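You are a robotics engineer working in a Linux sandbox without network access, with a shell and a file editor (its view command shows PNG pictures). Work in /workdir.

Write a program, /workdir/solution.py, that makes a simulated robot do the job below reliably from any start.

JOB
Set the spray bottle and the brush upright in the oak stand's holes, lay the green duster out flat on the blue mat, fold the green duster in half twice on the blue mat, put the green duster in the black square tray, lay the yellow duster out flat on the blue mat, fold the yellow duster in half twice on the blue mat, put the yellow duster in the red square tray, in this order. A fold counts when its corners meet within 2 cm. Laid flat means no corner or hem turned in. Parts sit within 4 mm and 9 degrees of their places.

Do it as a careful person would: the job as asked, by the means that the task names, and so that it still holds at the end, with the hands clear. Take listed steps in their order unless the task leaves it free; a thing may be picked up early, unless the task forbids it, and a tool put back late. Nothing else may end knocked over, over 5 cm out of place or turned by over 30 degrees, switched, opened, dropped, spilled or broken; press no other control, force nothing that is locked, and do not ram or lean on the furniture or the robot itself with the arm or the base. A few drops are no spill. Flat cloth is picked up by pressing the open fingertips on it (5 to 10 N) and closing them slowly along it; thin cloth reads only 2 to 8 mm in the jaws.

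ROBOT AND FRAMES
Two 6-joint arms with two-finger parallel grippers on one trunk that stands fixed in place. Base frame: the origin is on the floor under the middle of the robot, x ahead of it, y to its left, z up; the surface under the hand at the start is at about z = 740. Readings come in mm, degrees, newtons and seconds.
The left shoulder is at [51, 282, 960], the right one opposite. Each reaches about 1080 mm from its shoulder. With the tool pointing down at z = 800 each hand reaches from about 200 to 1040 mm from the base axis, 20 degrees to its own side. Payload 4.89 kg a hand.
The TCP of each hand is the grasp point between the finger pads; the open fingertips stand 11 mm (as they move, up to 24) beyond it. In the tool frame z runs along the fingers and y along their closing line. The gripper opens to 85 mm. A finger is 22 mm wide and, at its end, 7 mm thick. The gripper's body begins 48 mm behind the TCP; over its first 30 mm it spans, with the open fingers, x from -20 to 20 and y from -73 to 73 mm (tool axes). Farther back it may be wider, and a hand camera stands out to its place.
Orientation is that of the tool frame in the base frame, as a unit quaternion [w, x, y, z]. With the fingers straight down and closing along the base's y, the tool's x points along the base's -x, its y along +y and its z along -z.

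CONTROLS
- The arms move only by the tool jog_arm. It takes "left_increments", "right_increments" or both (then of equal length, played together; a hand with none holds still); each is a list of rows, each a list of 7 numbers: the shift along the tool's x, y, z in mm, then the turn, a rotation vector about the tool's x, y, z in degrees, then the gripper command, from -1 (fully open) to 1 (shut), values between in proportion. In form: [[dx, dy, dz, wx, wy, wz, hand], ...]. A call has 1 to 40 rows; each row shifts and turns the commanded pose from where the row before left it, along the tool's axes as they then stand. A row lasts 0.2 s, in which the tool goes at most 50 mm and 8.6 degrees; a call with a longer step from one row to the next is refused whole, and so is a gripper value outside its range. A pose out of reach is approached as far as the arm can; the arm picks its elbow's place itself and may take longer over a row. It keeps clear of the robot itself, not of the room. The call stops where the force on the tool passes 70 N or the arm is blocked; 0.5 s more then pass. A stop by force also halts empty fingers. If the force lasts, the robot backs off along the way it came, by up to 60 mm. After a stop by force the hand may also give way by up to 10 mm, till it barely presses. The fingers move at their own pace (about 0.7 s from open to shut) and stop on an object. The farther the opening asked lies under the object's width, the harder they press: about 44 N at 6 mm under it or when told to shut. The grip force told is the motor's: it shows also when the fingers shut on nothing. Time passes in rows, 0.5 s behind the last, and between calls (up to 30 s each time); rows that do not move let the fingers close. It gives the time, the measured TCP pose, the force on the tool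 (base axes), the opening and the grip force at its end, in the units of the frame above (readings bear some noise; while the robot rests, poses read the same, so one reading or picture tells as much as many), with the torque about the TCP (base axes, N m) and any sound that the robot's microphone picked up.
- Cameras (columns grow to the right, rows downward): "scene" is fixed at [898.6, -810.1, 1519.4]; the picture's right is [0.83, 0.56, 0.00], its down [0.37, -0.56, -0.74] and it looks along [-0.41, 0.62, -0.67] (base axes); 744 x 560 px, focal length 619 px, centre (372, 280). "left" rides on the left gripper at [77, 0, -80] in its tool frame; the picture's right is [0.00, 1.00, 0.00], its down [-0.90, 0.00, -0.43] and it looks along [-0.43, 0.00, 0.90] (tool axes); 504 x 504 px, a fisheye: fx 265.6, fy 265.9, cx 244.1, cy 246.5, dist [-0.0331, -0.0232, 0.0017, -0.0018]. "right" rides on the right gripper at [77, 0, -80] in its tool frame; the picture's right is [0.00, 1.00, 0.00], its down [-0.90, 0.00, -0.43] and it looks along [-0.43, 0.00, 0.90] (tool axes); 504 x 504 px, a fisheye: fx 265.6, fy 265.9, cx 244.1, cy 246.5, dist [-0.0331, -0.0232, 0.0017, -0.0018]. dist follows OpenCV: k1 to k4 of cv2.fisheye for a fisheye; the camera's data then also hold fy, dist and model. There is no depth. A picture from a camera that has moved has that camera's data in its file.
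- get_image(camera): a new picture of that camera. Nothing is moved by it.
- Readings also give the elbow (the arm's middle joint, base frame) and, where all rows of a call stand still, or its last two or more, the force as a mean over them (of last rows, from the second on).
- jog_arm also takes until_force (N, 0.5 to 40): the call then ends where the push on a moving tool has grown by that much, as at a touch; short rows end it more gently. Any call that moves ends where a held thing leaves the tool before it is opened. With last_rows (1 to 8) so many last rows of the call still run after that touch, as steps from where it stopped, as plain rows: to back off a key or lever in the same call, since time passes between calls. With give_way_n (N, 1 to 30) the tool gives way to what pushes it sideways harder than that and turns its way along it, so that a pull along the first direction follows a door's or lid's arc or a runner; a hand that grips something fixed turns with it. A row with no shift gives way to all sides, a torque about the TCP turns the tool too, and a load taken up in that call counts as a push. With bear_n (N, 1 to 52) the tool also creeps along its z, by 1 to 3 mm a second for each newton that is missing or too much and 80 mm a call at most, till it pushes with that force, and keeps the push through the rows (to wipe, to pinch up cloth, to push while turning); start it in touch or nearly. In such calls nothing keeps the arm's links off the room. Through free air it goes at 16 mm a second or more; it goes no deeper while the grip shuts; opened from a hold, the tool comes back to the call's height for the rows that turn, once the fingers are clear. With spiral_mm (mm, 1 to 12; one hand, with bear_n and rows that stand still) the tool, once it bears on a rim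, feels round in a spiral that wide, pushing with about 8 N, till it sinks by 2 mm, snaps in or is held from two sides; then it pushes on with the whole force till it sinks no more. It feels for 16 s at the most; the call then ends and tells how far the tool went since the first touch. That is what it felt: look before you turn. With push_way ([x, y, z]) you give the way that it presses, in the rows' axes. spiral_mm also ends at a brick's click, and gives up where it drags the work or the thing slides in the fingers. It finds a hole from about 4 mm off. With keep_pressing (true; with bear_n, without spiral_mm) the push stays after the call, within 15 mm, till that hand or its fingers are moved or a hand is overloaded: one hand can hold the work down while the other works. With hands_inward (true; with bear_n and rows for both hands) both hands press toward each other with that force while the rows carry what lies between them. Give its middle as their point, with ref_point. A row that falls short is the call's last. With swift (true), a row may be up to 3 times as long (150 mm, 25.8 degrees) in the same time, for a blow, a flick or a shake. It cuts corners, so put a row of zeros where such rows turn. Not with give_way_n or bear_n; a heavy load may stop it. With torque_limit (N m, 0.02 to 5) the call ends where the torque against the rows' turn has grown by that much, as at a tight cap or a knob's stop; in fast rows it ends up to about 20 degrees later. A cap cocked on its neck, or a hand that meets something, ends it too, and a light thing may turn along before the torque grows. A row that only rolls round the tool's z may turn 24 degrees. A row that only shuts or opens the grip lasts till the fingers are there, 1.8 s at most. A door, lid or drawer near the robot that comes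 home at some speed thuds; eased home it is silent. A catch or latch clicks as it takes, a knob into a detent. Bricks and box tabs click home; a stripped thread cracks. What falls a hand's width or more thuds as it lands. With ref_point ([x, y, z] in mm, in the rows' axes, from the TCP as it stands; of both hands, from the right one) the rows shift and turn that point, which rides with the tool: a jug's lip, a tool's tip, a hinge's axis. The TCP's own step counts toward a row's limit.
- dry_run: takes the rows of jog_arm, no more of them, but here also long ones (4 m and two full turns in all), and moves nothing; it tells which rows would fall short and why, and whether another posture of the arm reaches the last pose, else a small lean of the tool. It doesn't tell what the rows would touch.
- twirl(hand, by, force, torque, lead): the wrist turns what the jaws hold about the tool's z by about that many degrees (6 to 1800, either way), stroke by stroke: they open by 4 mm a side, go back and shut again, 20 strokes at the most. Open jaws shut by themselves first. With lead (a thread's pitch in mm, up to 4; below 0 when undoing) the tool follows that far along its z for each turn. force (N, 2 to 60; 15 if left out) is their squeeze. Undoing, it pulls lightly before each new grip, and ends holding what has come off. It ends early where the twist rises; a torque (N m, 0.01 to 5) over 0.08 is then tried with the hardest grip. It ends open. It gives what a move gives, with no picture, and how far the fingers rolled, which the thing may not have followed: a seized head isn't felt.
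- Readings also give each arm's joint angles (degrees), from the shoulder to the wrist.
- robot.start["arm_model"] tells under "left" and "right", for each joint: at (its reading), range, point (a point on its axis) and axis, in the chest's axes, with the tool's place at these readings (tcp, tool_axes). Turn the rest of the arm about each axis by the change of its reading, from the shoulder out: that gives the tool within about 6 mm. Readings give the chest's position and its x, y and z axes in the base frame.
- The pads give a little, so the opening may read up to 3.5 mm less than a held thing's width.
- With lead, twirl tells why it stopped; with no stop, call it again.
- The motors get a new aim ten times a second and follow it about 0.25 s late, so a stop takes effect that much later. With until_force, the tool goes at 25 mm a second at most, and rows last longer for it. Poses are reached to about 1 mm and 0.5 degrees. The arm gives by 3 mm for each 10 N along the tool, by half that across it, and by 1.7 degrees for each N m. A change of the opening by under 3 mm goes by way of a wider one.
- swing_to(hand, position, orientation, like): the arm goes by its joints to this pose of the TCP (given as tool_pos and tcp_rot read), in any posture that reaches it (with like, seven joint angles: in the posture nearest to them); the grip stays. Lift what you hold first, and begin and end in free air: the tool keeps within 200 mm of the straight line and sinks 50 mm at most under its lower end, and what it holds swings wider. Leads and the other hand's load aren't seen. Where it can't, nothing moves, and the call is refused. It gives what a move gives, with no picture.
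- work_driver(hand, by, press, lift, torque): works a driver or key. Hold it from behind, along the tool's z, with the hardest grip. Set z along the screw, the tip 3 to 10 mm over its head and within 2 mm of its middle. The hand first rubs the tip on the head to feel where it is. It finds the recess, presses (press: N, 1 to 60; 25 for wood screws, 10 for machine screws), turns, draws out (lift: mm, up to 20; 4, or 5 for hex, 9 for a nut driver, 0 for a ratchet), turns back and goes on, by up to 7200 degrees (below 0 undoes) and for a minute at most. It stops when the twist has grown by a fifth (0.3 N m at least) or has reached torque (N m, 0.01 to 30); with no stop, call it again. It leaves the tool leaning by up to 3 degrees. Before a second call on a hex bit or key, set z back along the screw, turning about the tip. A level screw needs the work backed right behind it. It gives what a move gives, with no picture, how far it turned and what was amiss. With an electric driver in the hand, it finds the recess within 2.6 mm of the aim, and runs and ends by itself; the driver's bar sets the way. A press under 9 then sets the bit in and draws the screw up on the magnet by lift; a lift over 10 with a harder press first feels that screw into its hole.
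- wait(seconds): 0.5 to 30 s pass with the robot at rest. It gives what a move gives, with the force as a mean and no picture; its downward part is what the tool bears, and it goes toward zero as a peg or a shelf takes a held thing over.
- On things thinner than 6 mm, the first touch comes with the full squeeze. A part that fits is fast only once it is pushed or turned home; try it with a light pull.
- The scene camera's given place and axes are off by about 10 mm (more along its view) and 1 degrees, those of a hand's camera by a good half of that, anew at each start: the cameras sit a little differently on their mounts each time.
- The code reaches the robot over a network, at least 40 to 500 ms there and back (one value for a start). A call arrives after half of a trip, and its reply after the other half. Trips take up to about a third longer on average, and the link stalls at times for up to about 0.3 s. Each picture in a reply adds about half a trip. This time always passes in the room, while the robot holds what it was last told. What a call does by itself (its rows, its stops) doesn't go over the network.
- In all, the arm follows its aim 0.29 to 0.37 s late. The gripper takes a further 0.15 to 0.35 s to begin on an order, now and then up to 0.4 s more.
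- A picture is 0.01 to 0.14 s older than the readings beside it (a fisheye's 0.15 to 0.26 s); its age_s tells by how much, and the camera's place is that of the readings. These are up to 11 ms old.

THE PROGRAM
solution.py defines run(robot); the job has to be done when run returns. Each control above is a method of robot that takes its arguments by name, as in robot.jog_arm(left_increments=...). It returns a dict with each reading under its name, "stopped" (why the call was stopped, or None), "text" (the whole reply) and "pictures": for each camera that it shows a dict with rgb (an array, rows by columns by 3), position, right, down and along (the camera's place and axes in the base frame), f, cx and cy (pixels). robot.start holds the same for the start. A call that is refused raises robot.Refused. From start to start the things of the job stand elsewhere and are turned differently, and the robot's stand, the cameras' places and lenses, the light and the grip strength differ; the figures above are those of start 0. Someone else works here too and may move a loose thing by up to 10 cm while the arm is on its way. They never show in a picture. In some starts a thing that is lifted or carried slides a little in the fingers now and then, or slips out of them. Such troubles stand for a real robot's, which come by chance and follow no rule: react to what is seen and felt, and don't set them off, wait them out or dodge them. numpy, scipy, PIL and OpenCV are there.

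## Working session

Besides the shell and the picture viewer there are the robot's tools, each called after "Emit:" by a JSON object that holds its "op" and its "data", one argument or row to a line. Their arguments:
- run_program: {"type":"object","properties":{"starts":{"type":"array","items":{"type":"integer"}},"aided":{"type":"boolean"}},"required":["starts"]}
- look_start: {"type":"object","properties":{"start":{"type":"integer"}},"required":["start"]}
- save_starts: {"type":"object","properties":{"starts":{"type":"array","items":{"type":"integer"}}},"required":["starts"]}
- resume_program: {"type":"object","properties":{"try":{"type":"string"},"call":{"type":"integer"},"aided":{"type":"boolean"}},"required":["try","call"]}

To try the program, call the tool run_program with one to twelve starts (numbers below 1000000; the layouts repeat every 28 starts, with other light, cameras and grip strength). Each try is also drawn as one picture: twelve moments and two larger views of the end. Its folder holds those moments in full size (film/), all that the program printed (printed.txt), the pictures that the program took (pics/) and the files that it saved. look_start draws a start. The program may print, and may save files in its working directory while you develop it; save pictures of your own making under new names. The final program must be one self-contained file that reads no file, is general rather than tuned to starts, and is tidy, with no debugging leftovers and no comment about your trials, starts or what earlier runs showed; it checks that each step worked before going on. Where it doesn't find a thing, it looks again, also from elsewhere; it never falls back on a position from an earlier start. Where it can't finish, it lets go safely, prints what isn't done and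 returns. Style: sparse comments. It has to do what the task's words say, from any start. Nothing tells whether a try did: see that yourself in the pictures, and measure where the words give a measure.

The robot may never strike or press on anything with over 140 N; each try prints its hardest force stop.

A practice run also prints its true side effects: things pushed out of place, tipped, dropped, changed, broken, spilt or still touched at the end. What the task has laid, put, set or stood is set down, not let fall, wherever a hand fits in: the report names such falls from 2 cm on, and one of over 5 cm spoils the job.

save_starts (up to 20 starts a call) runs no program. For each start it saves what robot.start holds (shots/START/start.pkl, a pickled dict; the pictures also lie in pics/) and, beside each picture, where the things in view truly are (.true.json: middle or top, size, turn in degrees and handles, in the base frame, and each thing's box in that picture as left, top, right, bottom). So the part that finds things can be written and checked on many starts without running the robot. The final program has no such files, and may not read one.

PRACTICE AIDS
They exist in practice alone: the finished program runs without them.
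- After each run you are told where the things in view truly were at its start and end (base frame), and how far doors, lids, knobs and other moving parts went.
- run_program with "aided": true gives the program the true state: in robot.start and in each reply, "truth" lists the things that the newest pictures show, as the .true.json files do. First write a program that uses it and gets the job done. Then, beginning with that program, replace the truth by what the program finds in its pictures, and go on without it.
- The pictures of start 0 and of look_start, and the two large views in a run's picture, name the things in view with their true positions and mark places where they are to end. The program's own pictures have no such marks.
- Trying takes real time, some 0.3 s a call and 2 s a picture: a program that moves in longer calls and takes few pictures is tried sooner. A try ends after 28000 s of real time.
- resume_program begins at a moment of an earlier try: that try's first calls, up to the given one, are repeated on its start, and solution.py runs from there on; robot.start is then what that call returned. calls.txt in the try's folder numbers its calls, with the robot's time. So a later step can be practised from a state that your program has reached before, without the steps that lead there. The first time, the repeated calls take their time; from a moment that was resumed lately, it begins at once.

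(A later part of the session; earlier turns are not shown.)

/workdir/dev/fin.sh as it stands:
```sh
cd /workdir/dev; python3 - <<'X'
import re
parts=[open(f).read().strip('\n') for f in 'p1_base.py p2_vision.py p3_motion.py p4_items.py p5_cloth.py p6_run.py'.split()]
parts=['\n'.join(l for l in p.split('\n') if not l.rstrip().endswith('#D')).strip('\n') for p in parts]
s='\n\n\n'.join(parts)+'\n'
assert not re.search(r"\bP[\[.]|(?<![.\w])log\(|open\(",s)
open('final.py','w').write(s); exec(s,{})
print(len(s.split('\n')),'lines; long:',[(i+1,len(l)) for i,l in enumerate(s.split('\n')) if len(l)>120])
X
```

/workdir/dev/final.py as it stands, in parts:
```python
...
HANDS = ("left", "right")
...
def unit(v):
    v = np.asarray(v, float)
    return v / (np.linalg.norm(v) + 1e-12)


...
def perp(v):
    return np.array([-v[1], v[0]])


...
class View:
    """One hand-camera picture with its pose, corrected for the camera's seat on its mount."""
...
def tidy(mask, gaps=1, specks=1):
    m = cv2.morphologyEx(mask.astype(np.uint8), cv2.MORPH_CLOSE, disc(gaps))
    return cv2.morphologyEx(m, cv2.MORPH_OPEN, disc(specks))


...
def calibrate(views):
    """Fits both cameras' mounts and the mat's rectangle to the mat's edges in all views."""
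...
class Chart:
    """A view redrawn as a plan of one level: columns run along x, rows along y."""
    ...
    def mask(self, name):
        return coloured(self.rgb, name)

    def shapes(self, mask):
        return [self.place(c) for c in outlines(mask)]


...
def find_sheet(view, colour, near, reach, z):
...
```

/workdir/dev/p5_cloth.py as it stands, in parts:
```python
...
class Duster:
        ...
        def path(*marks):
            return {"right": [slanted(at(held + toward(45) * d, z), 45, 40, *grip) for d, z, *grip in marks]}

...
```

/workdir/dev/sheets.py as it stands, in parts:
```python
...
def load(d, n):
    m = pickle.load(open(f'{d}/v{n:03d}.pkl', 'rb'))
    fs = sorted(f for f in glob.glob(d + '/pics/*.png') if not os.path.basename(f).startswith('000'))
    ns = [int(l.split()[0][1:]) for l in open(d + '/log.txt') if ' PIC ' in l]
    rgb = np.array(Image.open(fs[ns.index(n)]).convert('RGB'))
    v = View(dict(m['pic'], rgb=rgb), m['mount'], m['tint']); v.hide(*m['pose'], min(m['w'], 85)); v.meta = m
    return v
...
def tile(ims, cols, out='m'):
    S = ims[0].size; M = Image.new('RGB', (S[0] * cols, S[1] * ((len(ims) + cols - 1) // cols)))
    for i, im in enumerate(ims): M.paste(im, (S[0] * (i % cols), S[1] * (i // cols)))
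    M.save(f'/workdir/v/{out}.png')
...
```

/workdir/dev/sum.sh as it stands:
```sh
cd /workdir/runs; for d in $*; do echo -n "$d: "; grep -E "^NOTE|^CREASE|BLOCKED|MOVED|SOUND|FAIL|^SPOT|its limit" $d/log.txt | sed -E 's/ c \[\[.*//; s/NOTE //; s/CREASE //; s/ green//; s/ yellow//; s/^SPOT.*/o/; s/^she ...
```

View /workdir/v/m.png

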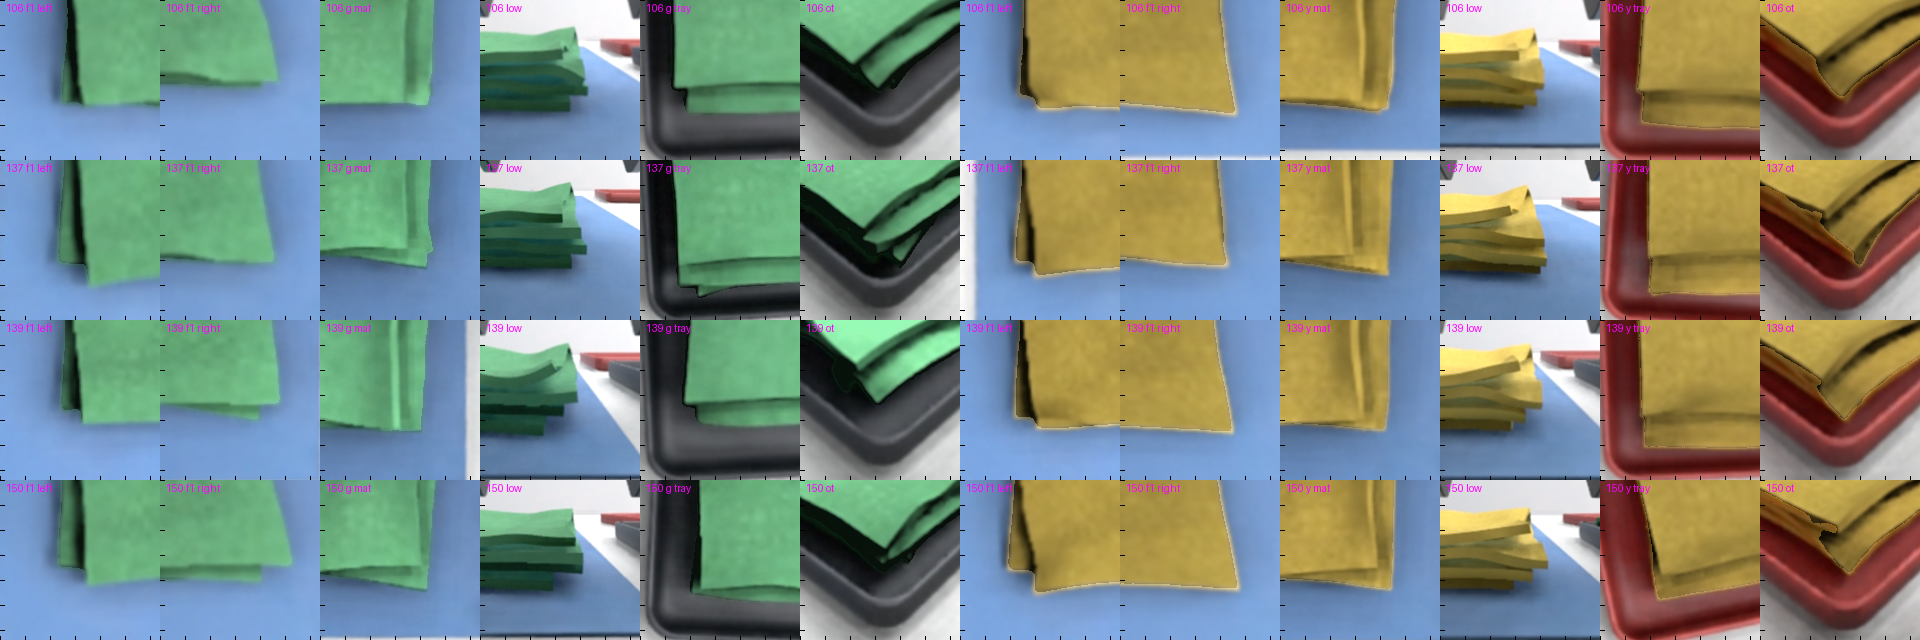

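```bash
cd /workdir/runs/062_start139; grep -n -E "PIC|NOTE|PINCH|TRAY|TOP|OBL" log.txt | sed -n '1,200p' | grep -B14 -m1 "NOTE stow green" | cut -c1-220; ls pics | head -80 | tr '\n' ' '; cat /workdir/dev/fv.py
```

```text
173:TOP g mat [[601.0, -56.0]]
175:#141 PIC right look_from:555<above:1573<stow:1392<finish:1447
177:#143 PIC right look_from:555<above:1573<stow:1392<finish:1447
181:#146 PIC right push_out:1364<stow:1394<finish:1447
187:#152 PIC right look_from:555<see:1032<finish:1456
188:NOTE pushed green c [[515, -59], [644, -63], [637, 65], [514, 66]] sides [129.1 128.2 123.  125. ] size [133.6 137.4] area 16886 dent 3.4 blunt 29 shear -6 None
191:PINCH [11.3]
193:#156 PIC right stow:1410<finish:1447
194:TRAY (array([ 670.4, -187.6]), np.float64(2.7547418241665085)) (array([ 671.4, -186.5]), np.float64(2.8122395721290587))
198:#160 PIC right look_from:555<above:1570<stow:1420<finish:1447
199:TOP g tray [[605.0, -128.0]]
201:#162 PIC right look_from:555<above:1578<stow:1420<finish:1447
202:OBL g tray [[605.0, -128.0]]
205:#165 PIC right look_from:555<see:1032<finish:1456
206:NOTE stow green c [[608, -252], [735, -244], [724, -118], [610, -119]] sides [126.7 126.5 113.5 133. ] size [133.8 143.2] area 17338 dent 1.6 blunt 37 shear -0 None
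000_left.json 000_left.png 000_right.json 000_right.png 000_scene.json 000_scene.png 003_left.json 003_left.png 006_left.json 006_left.png 008_left.json 008_left.png 011_left.json 011_left.png 015_right.json 015_right.png 017_right.json 017_right.png 020_right.json 020_right.png 024_left.json 024_left.png 026_left.json 026_left.png 029_left.json 029_left.png 044_left.json 044_left.png 047_left.json 047_left.png 048_right.json 048_right.png 067_left.json 067_left.png 070_left.json 070_left.png 071_right.json 071_right.png 079_left.json 079_left.png 081_right.json 081_right.png 089_left.json 089_left.png 091_left.json 091_left.png 093_left.json 093_left.png 096_left.json 096_left.png 097_right.json 097_right.png 105_left.json 105_left.png 106_right.json 106_right.png 112_left.json 112_left.png 115_left.json 115_left.png 117_left.json 117_left.png 119_left.json 119_left.png 129_left.json 129_left.png 136_right.json 136_right.png 139_right.json 139_right.png 141_right.json 141_right.png 145_left.json 145_left.png 148_left.json 148_left.png 154_left.json 154_left.png 160_right.json 160_right.png # views of a final-build run from its own pictures
from sheets import *
import json
def pic(f):
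    p=json.load(open(f)); p['rgb']=np.array(Image.open(f[:-4]+'png').convert('RGB')); return p
def show(v,c,r,z,S,t,tick):
    g=Chart(v,c,r,z,2*r/S).rgb[:S,:S]; g=g+0.8*(g-cv2.GaussianBlur(g,(0,0),4)); g=g/np.percentile(g[S//4:-S//4,S//4:-S//4],97)*0.9
    im=Image.fromarray(np.uint8(g.clip(0,1)*255).transpose(1,0,2)[::-1,::-1].copy()); D=ImageDraw.Draw(im)
    for i in np.arange(0,S,tick*S/2/r): D.line((i,S-4,i,S),fill='black'); D.line((0,i,4,i),fill='black')
    D.text((6,2),t,fill=(255,0,255)); return im
S=160; ims=[]
for d in sorted(glob.glob('/workdir/runs/'+sys.argv[1]),key=lambda d:int(d.split('start')[1])):
    fs=[f for f in sorted(glob.glob(d+'/pics/*.json')) if 'scene' not in f and '/000' not in f]; name=d.split('start')[1]
    ps=[pic(f) for f in fs[:7]]; vs={h:[View(p,np.zeros(6)) for p,f in zip(ps,fs) if h in os.path.basename(f)] for h in HANDS}
    mount,mat,half=calibrate(vs); tint={h:np.median([v.tint for v in vs[h]],0) for h in HANDS}
    col='green'; keep={}; story=[]
    for f in fs[7:]:
        m=json.load(open(f)); z=m['position'][2]; h='left' if 'left' in os.path.basename(f) else 'right'
        if abs(m['right'][1]-1)>0.01 or z<945: continue
        k=2 if abs(z-953)<4 else 1 if abs(z-990)<4 and h=='left' else 0 if h=='left' else None
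        if k is None:
            if not keep and abs(z-985)<2.5: story.append('o')
            continue
        v=View(pic(f),mount[h],tint[h]); s=find_sheet(v,col,v.pos[:2]+[40,0],420,(745,750,758)[k])
        if not s or not s.whole: continue
        if k==2 and s.centre[1]<mat[1]-200: k=3
        story.append(f'{"sFGT"[k]}{s.area/1000:.0f}')
        if k<2: keep.pop((col,2),None)
        if k!=2 or (col,2) not in keep: keep[col,k]=(v,s)
        if k==3 and col=='green': col='yellow'; story.append('|')
    print(name,' '.join(story),open(d+'/printed.txt').read())
    for col in TRAYS:
        for k,what in ((0,'flat'),(1,3),(1,0),(2,0),(3,'tray'),(3,3)):
            if (col,k) not in keep: ims.append(Image.new('RGB',(S,S))); continue
            v,s=keep[col,k]
            if k==0: ims.append(show(v,s.middle,170,745,S,name,50))
            elif what=='tray': ims.append(show(v,s.middle,110,758,S,'tray',50))
            else: ims.append(show(v,s.corners[what]+unit(s.centre-s.corners[what])*12,32,(0,750,758,760)[k],S,f'f{k}',10))
tile(ims,12)
```

```bash
cd /workdir/runs/062_start139; ls film; ls pics | grep png | sed -n '40,56p' | tr '\n' ' '; python3 - <<'X'
import glob,json
from PIL import Image
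fs=[f for f in sorted(glob.glob('pics/*right.json')) if abs(json.load(open(f))['position'][2]-953)<4 and json.load(open(f))['position'][1]<-150]
print(fs)
a=Image.open(fs[0][:-4]+'png').convert('RGB').crop((80,60,420,400)).resize((680,680),Image.LANCZOS)
L=sorted(glob.glob('film/*.png')); 
b=Image.open(L[-1]).convert('RGB'); b.thumbnail((1000,680))
im=Image.new('RGB',(680+b.width,680)); im.paste(a,(0,0)); im.paste(b,(680,0)); im.save('/workdir/v/m.png')
X
```

```text
00_0s.png
01_34s.png
02_75s.png
03_100s.png
04_134s.png
05_188s.png
06_238s.png
07_344s.png
08_430s.png
09_534s.png
10_738s.png
11_813s.png
160_right.png 162_right.png 164_right.png 171_right.png 173_right.png 175_right.png 179_right.png 185_right.png 190_right.png 195_right.png 197_right.png 200_right.png 204_left.png 207_left.png 209_left.png 218_left.png 220_left.png ['pics/200_right.json', 'pics/405_right.json']
```

View /workdir/v/m.png

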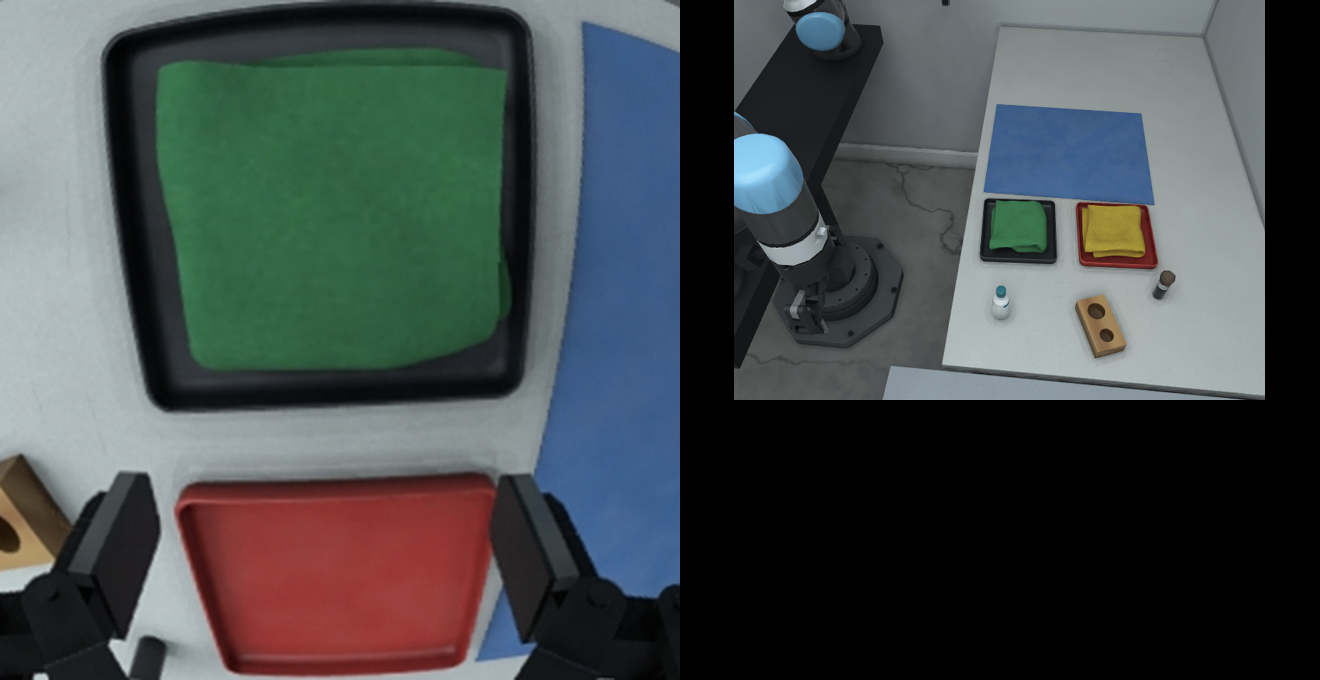

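```bash
cd /workdir/dev; sh fin.sh; cp final.py ../solution.py; cp final.py final_063.py; grep -n "#" final.py | cut -c1-150; python3 -m pyflakes final.py 2>&1 | head
```

```text
1466 lines; long: []
12:# Crown, body and bore are radii; hole is the place along the stand; shade weighs the shank against the table.
25:STRETCH, CRAMPED = 798.0, 165.0  # the wrist's greatest distance from the shoulder, its least from the arm's base
26:WALL = 600.0  # the side wall, from the mat's middle
38:# ---------------------------------------------------------------- geometry
121:# ------------------------------------------------------------------ vision
123:COLOURS = {  # hue from, hue to, least saturation, least value
464:# ------------------------------------------------------------------ motion
565:# ------------------------------------------------------------ the work place
617:# ------------------------------------------------------- bottle and brush
938:# ------------------------------------------------------------------ dusters
940:OVERHANG = 36.0  # of the packet over the table's edge, where it is gripped
941:VIEWS = {1: (750, 240), 2: (758, 195, "right")}  # by folds: the cloth's level, the lens over it, the hand
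942:STAGGER = 8.0  # the first fold's shift to the right; the second fold's bend takes it up
985:        self.slack = 0.0  # grows with each fold that is taken back
1089:    # laying out
1220:    # folding
1301:        room = self.bench.mat[1] + self.bench.half[1] - hem[0][1]  # the outer finger has to stand on the mat
1318:    # stowing
1395:    # the whole course
1436:# ----------------------------------------------------------------- the job
python3.13: No module named pyflakes
```

Emit:
{"op": "run_program", "data": {
  "starts": [164,165,166,167,168,169,170,171,172,173,175,178]
}}

```text
start 164: the program ran to its end; ended at 653 s after 336 calls; force stops 0; side effects: none; picture: runs/063_start164/film.png
truly, at the start (base frame, mm): oak stand middle [746.0, -419.0, 756.0], turned 80.0 degrees; spray bottle middle [560.0, -448.0, 790.0], turned 5.0 degrees; dusting brush middle [496.0, -349.0, 780.0], turned -26.0 degrees; green duster middle [560.0, 422.0, 751.0]; blue mat top [685.0, 95.0, 742.0], turned -90.0 degrees; duster tray black top [591.0, -188.0, 744.0], turned -92.0 degrees; yellow duster middle [820.0, 428.0, 753.0]; duster tray red top [799.0, -210.0, 744.0], turned -78.0 degrees; square tray middle [591.0, -188.0, 750.0], turned -92.0 degrees; square tray middle [799.0, -210.0, 750.0], turned -78.0 degrees
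truly, at the end (base frame, mm): oak stand middle [747.0, -418.0, 756.0], turned 79.0 degrees; spray bottle middle [744.0, -442.0, 798.0], turned 6.0 degrees; dusting brush middle [754.0, -391.0, 788.0], turned 37.0 degrees; green duster middle [591.0, -184.0, 756.0]; blue mat top [685.0, 95.0, 742.0], turned -90.0 degrees; duster tray black top [591.0, -188.0, 744.0], turned -92.0 degrees; yellow duster middle [801.0, -208.0, 757.0]; duster tray red top [799.0, -210.0, 744.0], turned -78.0 degrees

start 165: the program ran to its end; ended at 572 s after 298 calls; force stops 0; side effects: none; picture: runs/063_start165/film.png
truly, at the start (base frame, mm): oak stand middle [715.0, -491.0, 756.0], turned -164.0 degrees; spray bottle middle [582.0, -486.0, 790.0], turned -8.0 degrees; dusting brush middle [474.0, -509.0, 780.0], turned -72.0 degrees; green duster middle [522.0, 326.0, 751.0]; blue mat top [635.0, -5.0, 742.0], turned -90.0 degrees; duster tray black top [512.0, -329.0, 744.0], turned -87.0 degrees; yellow duster middle [815.0, 326.0, 753.0]; duster tray red top [771.0, -291.0, 744.0], turned -94.0 degrees; square tray middle [512.0, -329.0, 750.0], turned -87.0 degrees; square tray middle [771.0, -291.0, 750.0], turned -94.0 degrees
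truly, at the end (base frame, mm): oak stand middle [715.0, -491.0, 756.0], turned -164.0 degrees; spray bottle middle [738.0, -486.0, 798.0], turned -6.0 degrees; dusting brush middle [689.0, -499.0, 788.0], turned -47.0 degrees; green duster middle [510.0, -323.0, 757.0]; blue mat top [635.0, -5.0, 742.0], turned -90.0 degrees; duster tray black top [512.0, -329.0, 744.0], turned -87.0 degrees; yellow duster middle [773.0, -289.0, 757.0]; duster tray red top [771.0, -291.0, 744.0], turned -94.0 degrees; square tray middle [512.0, -329.0, 750.0], turned -87.0 degrees

start 166: the program ran to its end; ended at 663 s after 319 calls; force stops 0; side effects: none; picture: runs/063_start166/film.png
truly, at the start (base frame, mm): oak stand middle [693.0, -479.0, 756.0], turned 150.0 degrees; spray bottle middle [560.0, -475.0, 790.0], turned 148.0 degrees; dusting brush middle [489.0, -440.0, 780.0], turned -84.0 degrees; green duster middle [581.0, 341.0, 751.0]; blue mat top [685.0, -5.0, 742.0], turned -90.0 degrees; duster tray black top [551.0, -283.0, 744.0], turned -91.0 degrees; yellow duster middle [833.0, 329.0, 753.0]; duster tray red top [805.0, -279.0, 744.0], turned -91.0 degrees; square tray middle [805.0, -279.0, 750.0], turned -91.0 degrees; square tray middle [551.0, -283.0, 750.0], turned -91.0 degrees
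truly, at the end (base frame, mm): oak stand middle [693.0, -479.0, 756.0], turned 150.0 degrees; spray bottle middle [714.0, -491.0, 798.0], turned 147.0 degrees; dusting brush middle [670.0, -465.0, 788.0], turned -105.0 degrees; green duster middle [550.0, -265.0, 757.0]; blue mat top [685.0, -5.0, 742.0], turned -90.0 degrees; duster tray black top [551.0, -283.0, 744.0], turned -91.0 degrees; yellow duster middle [805.0, -275.0, 757.0]; duster tray red top [805.0, -279.0, 744.0], turned -91.0 degrees; square tray middle [551.0, -283.0, 750.0], turned -91.0 degrees

start 167: the program ran to its end; ended at 804 s after 366 calls; force stops 0; side effects: none; picture: runs/063_start167/film.png
truly, at the start (base frame, mm): oak stand middle [846.0, -409.0, 756.0], turned -70.0 degrees; spray bottle middle [648.0, -394.0, 790.0], turned 148.0 degrees; dusting brush middle [974.0, -321.0, 780.0], turned 155.0 degrees; green duster middle [672.0, 471.0, 751.0]; blue mat top [785.0, 95.0, 742.0], turned -90.0 degrees; duster tray black top [671.0, -189.0, 744.0], turned -87.0 degrees; yellow duster middle [928.0, 435.0, 753.0]; duster tray red top [890.0, -180.0, 744.0], turned -88.0 degrees
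truly, at the end (base frame, mm): oak stand middle [846.0, -409.0, 756.0], turned -70.0 degrees; spray bottle middle [838.0, -387.0, 798.0], turned 148.0 degrees; dusting brush middle [856.0, -437.0, 788.0], turned 78.0 degrees; green duster middle [674.0, -191.0, 757.0]; blue mat top [785.0, 95.0, 742.0], turned -90.0 degrees; duster tray black top [671.0, -189.0, 744.0], turned -87.0 degrees; yellow duster middle [892.0, -176.0, 757.0]; duster tray red top [890.0, -180.0, 744.0], turned -88.0 degrees

start 168: the program ran to its end; ended at 626 s after 325 calls; force stops 0; side effects: none; picture: runs/063_start168/film.png
truly, at the start (base frame, mm): oak stand middle [600.0, -470.0, 756.0], turned 178.0 degrees; spray bottle middle [474.0, -480.0, 790.0], turned -56.0 degrees; dusting brush middle [416.0, -438.0, 780.0], turned -108.0 degrees; green duster middle [512.0, 360.0, 751.0]; blue mat top [635.0, 45.0, 742.0], turned -90.0 degrees; duster tray black top [513.0, -275.0, 744.0], turned -26.0 degrees; yellow duster middle [791.0, 385.0, 753.0]; duster tray red top [757.0, -238.0, 744.0], turned -95.0 degrees; square tray middle [513.0, -275.0, 750.0], turned -26.0 degrees; square tray middle [757.0, -238.0, 750.0], turned -95.0 degrees
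truly, at the end (base frame, mm): oak stand middle [600.0, -470.0, 756.0], turned 178.0 degrees; spray bottle middle [624.0, -471.0, 798.0], turned -51.0 degrees; dusting brush middle [572.0, -469.0, 788.0], turned -111.0 degrees; green duster middle [515.0, -269.0, 757.0]; blue mat top [635.0, 45.0, 742.0], turned -90.0 degrees; duster tray black top [513.0, -275.0, 744.0], turned -26.0 degrees; yellow duster middle [758.0, -233.0, 757.0]; duster tray red top [757.0, -237.0, 744.0], turned -95.0 degrees; square tray middle [513.0, -275.0, 750.0], turned -26.0 degrees

start 169: the program ran to its end; ended at 1816 s after 900 calls; force stops 0; side effects: none; picture: runs/063_start169/film.png
truly, at the start (base frame, mm): oak stand middle [843.0, -395.0, 756.0], turned -157.0 degrees; spray bottle middle [712.0, -357.0, 790.0], turned 68.0 degrees; dusting brush middle [867.0, -310.0, 780.0], turned -89.0 degrees; green duster middle [713.0, 480.0, 751.0]; blue mat top [835.0, 95.0, 742.0], turned -90.0 degrees; duster tray black top [724.0, -200.0, 744.0], turned -100.0 degrees; yellow duster middle [1002.0, 448.0, 753.0]; duster tray red top [944.0, -188.0, 744.0], turned -87.0 degrees; square tray middle [724.0, -200.0, 750.0], turned -100.0 degrees; square tray middle [944.0, -188.0, 750.0], turned -87.0 degrees
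truly, at the end (base frame, mm): oak stand middle [843.0, -395.0, 756.0], turned -156.0 degrees; spray bottle middle [865.0, -386.0, 798.0], turned 15.0 degrees; dusting brush middle [819.0, -406.0, 788.0], turned -116.0 degrees; green duster middle [690.0, 102.0, 749.0]; blue mat top [835.0, 95.0, 742.0], turned -90.0 degrees; duster tray black top [724.0, -200.0, 744.0], turned -100.0 degrees; yellow duster middle [1002.0, 448.0, 753.0]; duster tray red top [944.0, -188.0, 744.0], turned -87.0 degrees
Stopped: the green duster did not get folded and stowed. Not done: lay out and fold the green duster and put it in the black tray; lay out and fold the yellow duster and put it in the red tray.

start 170: the program ran to its end; ended at 598 s after 315 calls; force stops 0; side effects: none; picture: runs/063_start170/film.png
truly, at the start (base frame, mm): oak stand middle [738.0, -509.0, 756.0], turned -30.0 degrees; spray bottle middle [567.0, -556.0, 790.0], turned 78.0 degrees; dusting brush middle [579.0, -487.0, 780.0], turned 69.0 degrees; green duster middle [570.0, 314.0, 751.0]; blue mat top [685.0, -5.0, 742.0], turned -90.0 degrees; duster tray black top [553.0, -294.0, 744.0], turned -85.0 degrees; yellow duster middle [833.0, 340.0, 753.0]; duster tray red top [792.0, -311.0, 744.0], turned -116.0 degrees; square tray middle [553.0, -294.0, 750.0], turned -85.0 degrees; square tray middle [792.0, -311.0, 750.0], turned -116.0 degrees
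truly, at the end (base frame, mm): oak stand middle [743.0, -510.0, 756.0], turned -25.0 degrees; spray bottle middle [721.0, -499.0, 798.0], turned 141.0 degrees; dusting brush middle [770.0, -522.0, 788.0], turned 61.0 degrees; green duster middle [551.0, -288.0, 756.0]; blue mat top [685.0, -5.0, 742.0], turned -90.0 degrees; duster tray black top [553.0, -294.0, 744.0], turned -85.0 degrees; yellow duster middle [793.0, -309.0, 757.0]; duster tray red top [792.0, -311.0, 744.0], turned -116.0 degrees; square tray middle [553.0, -294.0, 750.0], turned -85.0 degrees

start 171: the program ran to its end; ended at 582 s after 305 calls; force stops 0; side effects: none; picture: runs/063_start171/film.png
truly, at the start (base frame, mm): oak stand middle [765.0, -453.0, 756.0], turned 174.0 degrees; spray bottle middle [628.0, -412.0, 790.0], turned 136.0 degrees; dusting brush middle [762.0, -379.0, 780.0], turned -47.0 degrees; green duster middle [672.0, 395.0, 751.0]; blue mat top [785.0, 45.0, 742.0], turned -90.0 degrees; duster tray black top [679.0, -232.0, 744.0], turned -89.0 degrees; yellow duster middle [955.0, 356.0, 753.0]; duster tray red top [915.0, -266.0, 744.0], turned -104.0 degrees; square tray middle [679.0, -232.0, 750.0], turned -89.0 degrees
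truly, at the end (base frame, mm): oak stand middle [766.0, -453.0, 756.0], turned 174.0 degrees; spray bottle middle [790.0, -455.0, 798.0], turned 112.0 degrees; dusting brush middle [740.0, -450.0, 788.0], turned -23.0 degrees; green duster middle [678.0, -217.0, 756.0]; blue mat top [785.0, 45.0, 742.0], turned -90.0 degrees; duster tray black top [679.0, -232.0, 744.0], turned -89.0 degrees; yellow duster middle [918.0, -260.0, 757.0]; duster tray red top [915.0, -266.0, 744.0], turned -104.0 degrees

start 172: the program ran to its end; ended at 626 s after 274 calls; force stops 0; side effects: none; picture: runs/063_start172/film.png
truly, at the start (base frame, mm): oak stand middle [584.0, -511.0, 756.0], turned 58.0 degrees; spray bottle middle [810.0, -506.0, 790.0], turned -33.0 degrees; dusting brush middle [495.0, -424.0, 780.0], turned -86.0 degrees; green duster middle [571.0, 325.0, 751.0]; blue mat top [685.0, -5.0, 742.0], turned -90.0 degrees; duster tray black top [591.0, -280.0, 744.0], turned -91.0 degrees; yellow duster middle [864.0, 349.0, 753.0]; duster tray red top [817.0, -304.0, 744.0], turned -105.0 degrees; square tray middle [591.0, -280.0, 750.0], turned -91.0 degrees; square tray middle [817.0, -304.0, 750.0], turned -105.0 degrees
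truly, at the end (base frame, mm): oak stand middle [583.0, -510.0, 756.0], turned 57.0 degrees; spray bottle middle [569.0, -530.0, 798.0], turned -39.0 degrees; dusting brush middle [599.0, -485.0, 788.0], turned -32.0 degrees; green duster middle [589.0, -273.0, 757.0]; blue mat top [685.0, -5.0, 742.0], turned -90.0 degrees; duster tray black top [591.0, -280.0, 744.0], turned -91.0 degrees; yellow duster middle [818.0, -303.0, 757.0]; duster tray red top [817.0, -304.0, 744.0], turned -105.0 degrees; square tray middle [591.0, -280.0, 750.0], turned -91.0 degrees

start 173: the program ran to its end; ended at 693 s after 327 calls; force stops 0; side effects: none; picture: runs/063_start173/film.png
truly, at the start (base frame, mm): oak stand middle [559.0, -497.0, 756.0], turned 85.0 degrees; spray bottle middle [799.0, -458.0, 790.0], turned 27.0 degrees; dusting brush middle [659.0, -470.0, 780.0], turned -172.0 degrees; green duster middle [558.0, 307.0, 751.0]; blue mat top [685.0, -5.0, 742.0], turned -90.0 degrees; duster tray black top [565.0, -316.0, 744.0], turned -98.0 degrees; yellow duster middle [822.0, 361.0, 753.0]; duster tray red top [780.0, -290.0, 744.0], turned -92.0 degrees; square tray middle [565.0, -316.0, 750.0], turned -98.0 degrees; square tray middle [780.0, -290.0, 750.0], turned -92.0 degrees
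truly, at the end (base frame, mm): oak stand middle [560.0, -497.0, 756.0], turned 85.0 degrees; spray bottle middle [558.0, -521.0, 798.0], turned 19.0 degrees; dusting brush middle [561.0, -469.0, 788.0], turned 107.0 degrees; green duster middle [566.0, -313.0, 757.0]; blue mat top [685.0, -5.0, 742.0], turned -90.0 degrees; duster tray black top [565.0, -316.0, 744.0], turned -98.0 degrees; yellow duster middle [783.0, -289.0, 757.0]; duster tray red top [780.0, -290.0, 744.0], turned -92.0 degrees; square tray middle [565.0, -316.0, 750.0], turned -98.0 degrees

start 175: the program ran to its end; ended at 563 s after 277 calls; force stops 0; side effects: none; picture: runs/063_start175/film.png
truly, at the start (base frame, mm): oak stand middle [687.0, -396.0, 756.0], turned 169.0 degrees; spray bottle middle [885.0, -476.0, 790.0], turned 158.0 degrees; dusting brush middle [790.0, -460.0, 780.0], turned -69.0 degrees; green duster middle [675.0, 397.0, 751.0]; blue mat top [785.0, 45.0, 742.0], turned -90.0 degrees; duster tray black top [692.0, -232.0, 744.0], turned -88.0 degrees; yellow duster middle [906.0, 411.0, 753.0]; duster tray red top [913.0, -264.0, 744.0], turned -79.0 degrees
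truly, at the end (base frame, mm): oak stand middle [687.0, -396.0, 756.0], turned 169.0 degrees; spray bottle middle [711.0, -402.0, 798.0], turned 164.0 degrees; dusting brush middle [661.0, -390.0, 788.0], turned -74.0 degrees; green duster middle [693.0, -217.0, 756.0]; blue mat top [785.0, 45.0, 742.0], turned -90.0 degrees; duster tray black top [692.0, -232.0, 744.0], turned -88.0 degrees; yellow duster middle [914.0, -262.0, 756.0]; duster tray red top [913.0, -264.0, 744.0], turned -79.0 degrees

start 178: the program ran to its end; ended at 564 s after 303 calls; force stops 0; side effects: none; picture: runs/063_start178/film.png
truly, at the start (base frame, mm): oak stand middle [687.0, -433.0, 756.0], turned -69.0 degrees; spray bottle middle [936.0, -482.0, 790.0], turned -53.0 degrees; dusting brush middle [867.0, -495.0, 780.0], turned 107.0 degrees; green duster middle [659.0, 361.0, 751.0]; blue mat top [785.0, 45.0, 742.0], turned -90.0 degrees; duster tray black top [654.0, -237.0, 744.0], turned -93.0 degrees; yellow duster middle [937.0, 402.0, 753.0]; duster tray red top [863.0, -284.0, 744.0], turned -78.0 degrees; square tray middle [654.0, -237.0, 750.0], turned -93.0 degrees; square tray middle [863.0, -284.0, 750.0], turned -78.0 degrees
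truly, at the end (base frame, mm): oak stand middle [687.0, -433.0, 756.0], turned -69.0 degrees; spray bottle middle [679.0, -410.0, 798.0], turned -48.0 degrees; dusting brush middle [697.0, -459.0, 788.0], turned 48.0 degrees; green duster middle [656.0, -232.0, 757.0]; blue mat top [785.0, 45.0, 742.0], turned -90.0 degrees; duster tray black top [654.0, -237.0, 744.0], turned -93.0 degrees; yellow duster middle [865.0, -280.0, 758.0]; duster tray red top [863.0, -284.0, 744.0], turned -78.0 degrees
```

```bash
cd /workdir/dev; cat > q169.py <<'X'
from sheets import *
import json
def pic(f):
    p=json.load(open(f)); p['rgb']=np.array(Image.open(f[:-4]+'png').convert('RGB')); return p
d='/workdir/runs/063_start169'
fs=sorted([f for f in glob.glob(d+'/pics/*.json') if 'scene' not in f and '/000' not in f],key=lambda f:int(os.path.basename(f).split('_')[0]))
ps=[pic(f) for f in fs[:7]]; vs={h:[View(p,np.zeros(6)) for p,f in zip(ps,fs) if h in os.path.basename(f)] for h in HANDS}
mount,mat,half=calibrate(vs); tint={h:np.median([v.tint for v in vs[h]],0) for h in HANDS}
ims=[];n=0
for f in fs[7:]:
    m=json.load(open(f)); z=m['position'][2]; h='left' if 'left' in os.path.basename(f) else 'right'
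    if abs(m['right'][1]-1)>0.01 or z<945: n+=1; continue
    k=2 if abs(z-953)<4 else 1 if abs(z-990)<4 and h=='left' else 0 if h=='left' else None
    if k is None: continue
    v=View(pic(f),mount[h],tint[h]); s=find_sheet(v,'green',v.pos[:2]+[40,0],300,(745,750,758)[k])
    if not s: continue
    print(os.path.basename(f)[:4],n,k,s.sides.round(),s.size.round(1),int(s.area),'b%.0f sh%.0f y%.0f'%(s.blunt,s.shear,s.yaw)); n=0
    if k==1:
        g=Chart(v,s.middle,160,750,1.0).rgb[:320,:320]; ims.append(Image.fromarray(np.uint8((g/np.percentile(g,97)*.9).clip(0,1)*255).transpose(1,0,2)[::-1,::-1].copy()))
tile(ims[:12],6)
X
timeout 60 python3 q169.py; cp ../v/m.png ../v/m169.png; ls -l --time-style=full-iso ../runs/063*/film.png | awk '{print $7,$9}'; (timeout 200 python3 fv.py '063*' > fv063.txt 2>&1 &)
```

```text
116_ 19 0 [183. 249. 103. 284.] [186.2 286.1] 39732 b48 sh9 y9
118_ 0 0 [191. 256. 190. 250.] [198.  286.1] 49005 b29 sh-2 y9
135_ 1 0 [174. 136. 190. 137.] [241.8 140.9] 25073 b97 sh72 y6
137_ 0 0 [175. 165. 253. 249.] [254.5 246.6] 46803 b20 sh-4 y-12
153_ 1 0 [312.  13. 304. 142.] [316.7 168.8] 30601 b43 sh47 y41
174_ 2 0 [142. 297. 229. 255.] [244.3 290.1] 49784 b18 sh39 y17
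177_ 0 0 [142. 296. 229. 255.] [243.2 290. ] 49624 b17 sh41 y17
197_ 2 0 [260. 254. 261. 258.] [265. 268.] 66311 b17 sh-4 y0
222_ 6 1 [123. 264. 126. 263.] [135.8 270.8] 33992 b22 sh-4 y3
255_ 6 2 [118. 248. 103. 245.] [133.1 253.1] 30332 b43 sh4 y5
257_ 0 2 [117. 248. 119. 250.] [133.  254.6] 30696 b21 sh-2 y5
261_ 0 1 [122. 257. 124. 260.] [138.6 265.4] 33267 b22 sh-2 y5
297_ 6 2 [119. 251. 104. 245.] [131. 257.] 30664 b42 sh2 y7
299_ 0 2 [117. 253. 120. 251.] [131.1 260.1] 31056 b22 sh-5 y7
303_ 0 1 [122. 261. 126. 259.] [136.  267.9] 33444 b21 sh-4 y6
337_ 6 2 [119. 253. 102. 243.] [130.2 258. ] 30761 b47 sh3 y7
339_ 0 2 [118. 253. 121. 249.] [130.4 259.3] 31134 b21 sh-4 y7
343_ 0 1 [123. 262. 124. 258.] [135.3 268.3] 33487 b21 sh-4 y7
378_ 6 2 [119. 253. 102. 246.] [130.8 257.9] 30861 b47 sh2 y6
380_ 0 2 [118. 252. 122. 249.] [130.5 258.1] 31080 b21 sh-4 y6
384_ 0 0 [125. 267. 129. 263.] [138.3 274.1] 34980 b22 sh-4 y6
418_ 6 2 [119. 254. 103. 245.] [130.3 258. ] 30815 b45 sh1 y7
420_ 0 2 [118. 254. 122. 247.] [130.3 258.4] 31073 b21 sh-3 y7
424_ 0 1 [123. 262. 126. 257.] [134.9 267.7] 33449 b21 sh-3 y7
456_ 6 2 [119. 252. 106. 241.] [130.4 257.2] 30776 b45 sh4 y6
458_ 0 2 [118. 253. 122. 247.] [130.4 257.6] 31008 b21 sh-3 y6
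462_ 0 1 [123. 262. 127. 256.] [135.6 267. ] 33452 b22 sh-3 y6
497_ 6 2 [119. 253. 102. 242.] [130.5 257.2] 30658 b50 sh4 y6
499_ 0 2 [118. 253. 122. 246.] [130.4 257.4] 30907 b22 sh-3 y6
503_ 0 1 [123. 262. 127. 255.] [135.2 266.2] 33250 b21 sh-3 y6
534_ 6 2 [119. 252. 102. 242.] [130.4 257. ] 30429 b46 sh3 y6
536_ 0 2 [118. 253. 122. 246.] [130.6 257.3] 30791 b21 sh-3 y6
540_ 0 1 [123. 261. 127. 254.] [135.3 267. ] 33287 b22 sh-4 y6
575_ 6 2 [119. 252. 100. 244.] [130.1 257. ] 30609 b48 sh3 y6
577_ 0 2 [117. 253. 121. 248.] [130.1 257.6] 30866 b21 sh-4 y6
581_ 0 1 [123. 262. 127. 256.] [135.1 267.4] 33407 b22 sh-4 y6
612_ 6 2 [119. 251. 108. 244.] [130.8 256.3] 30715 b38 sh1 y5
614_ 0 2 [118. 252. 121. 246.] [130.8 256.3] 30781 b21 sh-3 y5
618_ 0 1 [124. 261. 126. 255.] [135.8 266.4] 33276 b22 sh-3 y5
651_ 6 2 [120. 255. 103. 247.] [130.  258.5] 30955 b45 sh2 y5
653_ 0 2 [118. 254. 122. 251.] [130.3 260. ] 31197 b21 sh-4 y5
657_ 0 1 [123. 262. 126. 260.] [134.7 268.6] 33571 b21 sh-4 y5
691_ 6 2 [120. 253. 105. 245.] [130.1 259.1] 30959 b43 sh0 y6
693_ 0 2 [119. 253. 122. 248.] [130.3 259.9] 31213 b21 sh-5 y5
698_ 0 1 [124. 262. 126. 257.] [134.9 268.6] 33475 b22 sh-4 y6
731_ 6 2 [120. 253. 106. 244.] [130.2 257.4] 30813 b43 sh1 y5
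733_ 0 2 [118. 253. 121. 248.] [130.5 258.2] 31002 b21 sh-4 y5
737_ 0 1 [123. 262. 126. 257.] [135.4 268.1] 33479 b22 sh-4 y5
771_ 6 2 [119. 251. 105. 245.] [131.3 255.9] 30705 b43 sh2 y4
773_ 0 2 [118. 250. 121. 248.] [131.5 256.8] 30869 b20 sh-3 y4
777_ 0 1 [124. 259. 126. 256.] [136.2 266. ] 33192 b21 sh-3 y4
809_ 6 2 [119. 254. 106. 246.] [130.4 258.6] 30920 b43 sh2 y5
811_ 0 2 [118. 254. 122. 250.] [130.2 258.7] 31066 b21 sh-3 y5
815_ 0 1 [123. 263. 129. 259.] [135.7 270.2] 33745 b22 sh-4 y5
848_ 6 2 [120. 253. 101. 245.] [130.  257.5] 30751 b46 sh2 y4
850_ 0 2 [118. 253. 122. 249.] [130.2 258.9] 31084 b20 sh-4 y4
854_ 0 1 [123. 262. 126. 257.] [135.  268.4] 33496 b21 sh-4 y4
883_ 6 2 [119. 252. 109. 245.] [130.4 256.9] 30871 b35 sh0 y4
885_ 0 2 [118. 253. 122. 247.] [130.5 257. ] 30934 b21 sh-3 y4
890_ 0 1 [123. 261. 127. 254.] [135.3 265.8] 33253 b21 sh-3 y4
923_ 6 2 [120. 252. 107. 244.] [129.9 257.2] 30827 b38 sh0 y4
925_ 0 2 [118. 254. 122. 246.] [130.1 258.5] 30967 b21 sh-4 y4
929_ 0 1 [124. 261. 127. 255.] [134.8 267.2] 33335 b22 sh-4 y4
960_ 6 2 [120. 252. 110. 245.] [130.3 256.9] 30948 b37 sh1 y4
962_ 0 2 [119. 252. 121. 248.] [130.9 257.8] 31049 b20 sh-3 y4
966_ 0 1 [124. 260. 126. 256.] [135.6 267. ] 33391 b20 sh-4 y4
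00:00:00.000000000 ../runs/063_start164/film.png
00:00:00.000000000 ../runs/063_start165/film.png
00:00:00.000000000 ../runs/063_start166/film.png
00:00:00.000000000 ../runs/063_start167/film.png
00:00:00.000000000 ../runs/063_start168/film.png
00:00:00.000000000 ../runs/063_start169/film.png
00:00:00.000000000 ../runs/063_start170/film.png
00:00:00.000000000 ../runs/063_start171/film.png
00:00:00.000000000 ../runs/063_start172/film.png
00:00:00.000000000 ../runs/063_start173/film.png
00:00:00.000000000 ../runs/063_start175/film.png
00:00:00.000000000 ../runs/063_start178/film.png
```

View /workdir/v/m169.png

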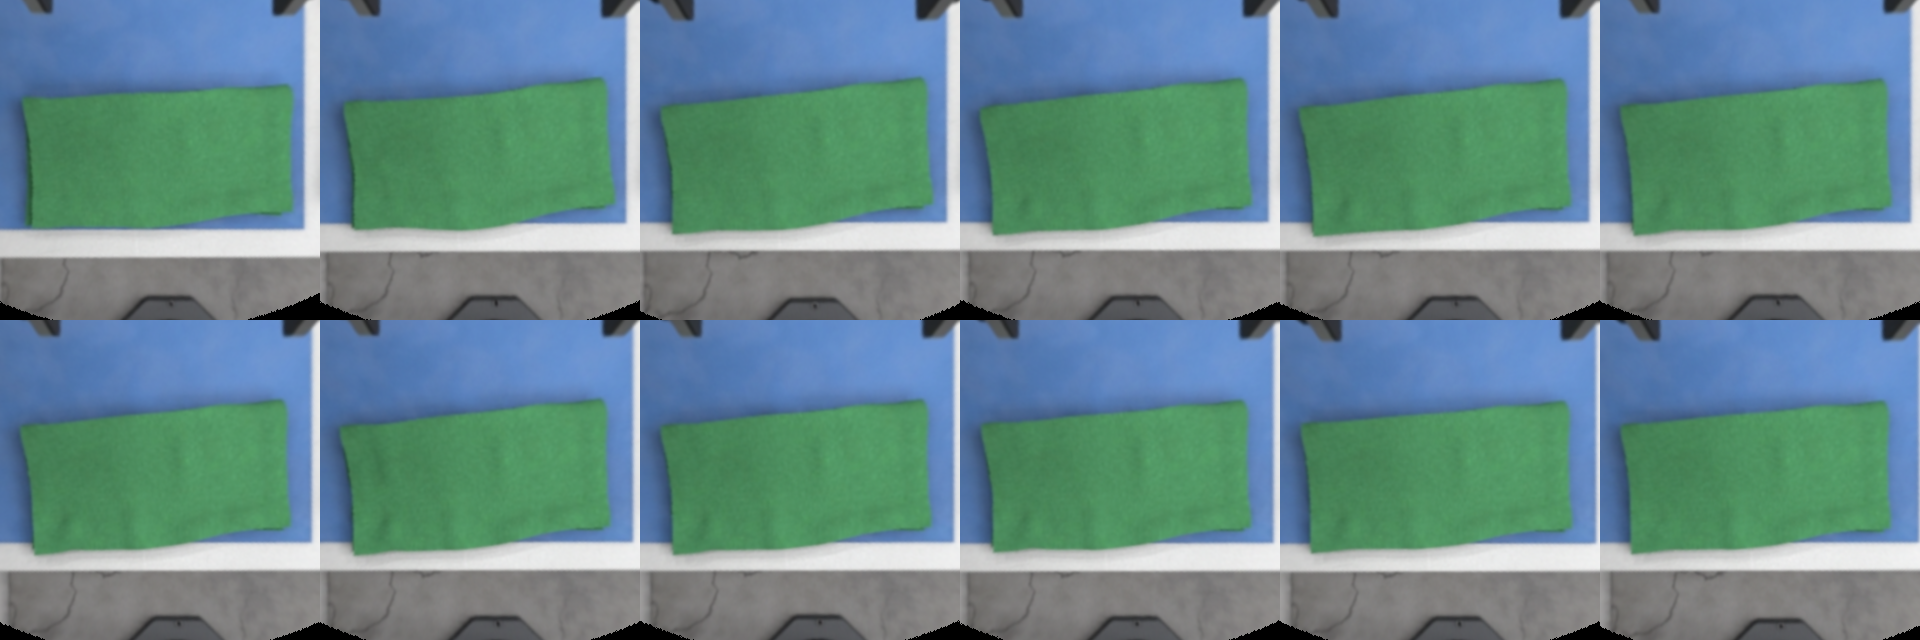

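```bash
cd /workdir/dev; cat fv063.txt | cut -c1-200; cp ../v/m.png ../v/m063.png; cat > q2.py <<'X'
exec(open('q169.py').read().split("ims=[];n=0")[0])
num=lambda f:int(os.path.basename(f).split('_')[0])
ims=[]
for a,b in ((222,255),(261,297),(303,337),(503,534)):
    f0=[f for f in fs if num(f)==a][0]; v=View(pic(f0),mount['left'],tint['left']); s=find_sheet(v,'green',v.pos[:2]+[40,0],300,750)
    c=s.corners; on=unit(c[1]-c[2]); corner=c[0]; out=-perp(on); span=144.7+np.clip(0.4*(7-s.shear),0,4)
    for f in [f for f in fs if a<num(f)<b and 'left' in os.path.basename(f)][1:]:
        v=View(pic(f),mount['left'],tint['left']); ch=Chart(v,corner-on*60,130,746)
        rim=np.vstack(ch.shapes(tidy(ch.mask('green'),2,2))); ah,ins=(rim-corner)@on,(corner-rim)@out
        hem,back=ah[(ins<22)&(abs(ah)<40)],ah[(abs(ins-20)<8)&(ah<-85)]
        h=np.percentile(hem,95); L=h-np.median(back[back<back.min()+7]); print(num(f),'slide %.1f miss %.1f span %.1f'%(h,span-L,span),v.pos.round())
        if len(ims)<10: g=ch.rgb[:260,:260]; ims.append(Image.fromarray(np.uint8((g/np.percentile(g,97)*.9).clip(0,1)*255).transpose(1,0,2)[::-1,::-1].copy()).resize((380,380)))
tile(ims,5)
X
timeout 60 python3 q2.py; sh sum.sh 060_start1 061_start141 055_start113 056_start113
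```

```text
164 o s49 s49 s65 s65 s66 F33 G17 G16 T18 | s45 s46 s46 s54 s66 s65 F33 G17 G17 T18 
165 o o s49 s66 F33 G17 G17 T18 | s46 s46 s46 s57 s66 s66 F33 G17 G17 T18 
166 o s49 s66 F33 G17 G17 T18 | s45 s46 s46 s55 s65 s65 F33 G17 G17 T18 
167 o s50 s52 s39 s39 s30 s27 s27 s30 s66 s66 s67 F34 G17 G16 T18 | s47 s46 s62 s65 F33 G17 G17 T17 
168 o s49 s49 s66 s66 s67 F33 G17 G17 T18 | s45 s46 s46 s65 s65 s66 s66 F33 G17 G17 T17 
169 o o s49 s47 s31 s50 s50 s66 F34 G31 F33 G31 F33 G31 F33 G31 s35 G31 F33 G31 F33 G31 F33 G31 F33 G31 F33 G31 F33 G31 F34 G31 F33 G31 F33 G31 F33 G31 F34 G31 F33 G31 F33 G31 F33 G31 F33 Stopped: the

170 o o o s49 s66 s66 F34 G17 G17 T18 | s44 s46 s46 s56 s66 s66 s65 s65 s65 s65 F33 G17 G17 T18 
171 o o s49 s66 F33 G18 G17 T18 | s43 s46 s61 s65 s65 s65 s65 F33 G17 G17 T17 
172 o o s49 s66 F33 G17 G17 T18 | s45 s46 s63 s66 F33 G17 G17 T18 
173 o s49 s49 s65 s65 s67 F33 G17 T18 | s44 s46 s46 s56 s66 s66 F33 G18 G17 T18 
175 o o s49 s66 F33 G17 G17 T18 | s45 s46 s62 s65 F33 G17 G17 T18 
178 o o s49 s49 s65 s65 s65 s67 s67 s66 F33 G17 G17 T18 | s45 s46 s66 s66 F34 G17 G17 T18 
231 slide 3.7 miss 7.9 span 148.7 [612. -15. 872.]
234 slide 4.4 miss 8.6 span 148.7 [612. -17. 875.]
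237 slide 4.5 miss 7.7 span 148.7 [613. -14. 877.]
241 slide 4.6 miss 6.6 span 148.7 [614. -12. 876.]
244 slide 4.3 miss 5.3 span 148.7 [613. -12. 875.]
273 slide -1.7 miss 9.5 span 148.3 [613. -14. 873.]
276 slide -0.9 miss 7.7 span 148.3 [611. -10. 875.]
280 slide -1.0 miss 7.8 span 148.3 [613.  -8. 877.]
283 slide -0.6 miss 7.4 span 148.3 [613.  -5. 879.]
286 slide -0.6 miss 7.4 span 148.3 [612.  -5. 877.]
313 slide -0.7 miss 11.4 span 148.7 [613. -17. 873.]
316 slide -1.4 miss 9.0 span 148.7 [611.  -8. 875.]
320 slide -1.1 miss 7.7 span 148.7 [610.  -5. 877.]
323 slide -1.1 miss 6.7 span 148.7 [609.  -3. 875.]
326 slide -0.7 miss 7.1 span 148.7 [610.  -1. 877.]
511 slide 1.2 miss 7.4 span 148.6 [608.  -3. 874.]
514 slide -0.2 miss 8.7 span 148.6 [608.  -2. 876.]
517 slide 0.4 miss 6.0 span 148.6 [607.   3. 877.]
521 slide 0.2 miss 6.6 span 148.6 [607.   4. 877.]
524 slide -0.0 miss 6.5 span 148.6 [608.   5. 877.]
060_start1: s;s;s;s;s;s;e0.0t0 [-14   4] [ 5.7 -3.1];e1.8t2 [-9  1] [ 1.1 -2.1];fold1;e0.0t0 [-4] [3.8];e1.5t0 [-3] [-1.1];fold2;pushed;stow;s;s;s;s;s;s;e0.0t0 [-8  1] [-1.  -8.1];e-6.1t1 [-8  1] [ 7.1 -5.1];e-5.1t2 [-8  0] [ 6.  -5.1];e-4.8t2 [-8 -1] [ 7.1 -5.1];e-4.2t2 [-8  0] [ 4.1 -5.1];fold1;e0.0t0 [-11] [-1.];fold2;pushed;stow;
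061_start141: o;o;o;o;s;s;s;s;s;s;e0.0t0 [ 0 -3] [ 6. -1.];e3.4t1 [ 1 -3] [ 1.  -1.5];fold1;e0.0t0 [-2] [3.6];e1.5t0 [-1] [1.9];fold2;pushed;stow;s;s;s;s;s;s;e0.0t0 [-12  -3] [-2. -2.];fold1;e0.0t0 [-3] [-0.5];fold2;pushed;stow;
055_start113: o;o;o;o;s;s;s;e0.0t0 [-5 -4] [ 2.5 -3.4];fold1;e0.0t0 [0] [2.8];fold2;pushed;stow;s;s;s;s;s;e0.0t0 [-7  2] [ 2.5 -2.1];fold1;e0.0t0 [-1] [0.2];fold2;pushed;stow;
056_start113: s;s;s;s;e0.0t0 [-10  -1] [8.  0.6];e5.8t2 [-8 -1] [-0.1  0.2];fold1;e0.0t0 [-3] [9.1];e3.7t0 [-3] [6.2];e5.3t0 [-2] [3.4];fold2;pushed;stow;s;s;s;s;s;e0.0t0 [-5  1] [ 1.  -1.8];fold1;e0.0t0 [-2] [4.4];e1.8t0 [-1] [-1.];fold2;pushed;stow;
```

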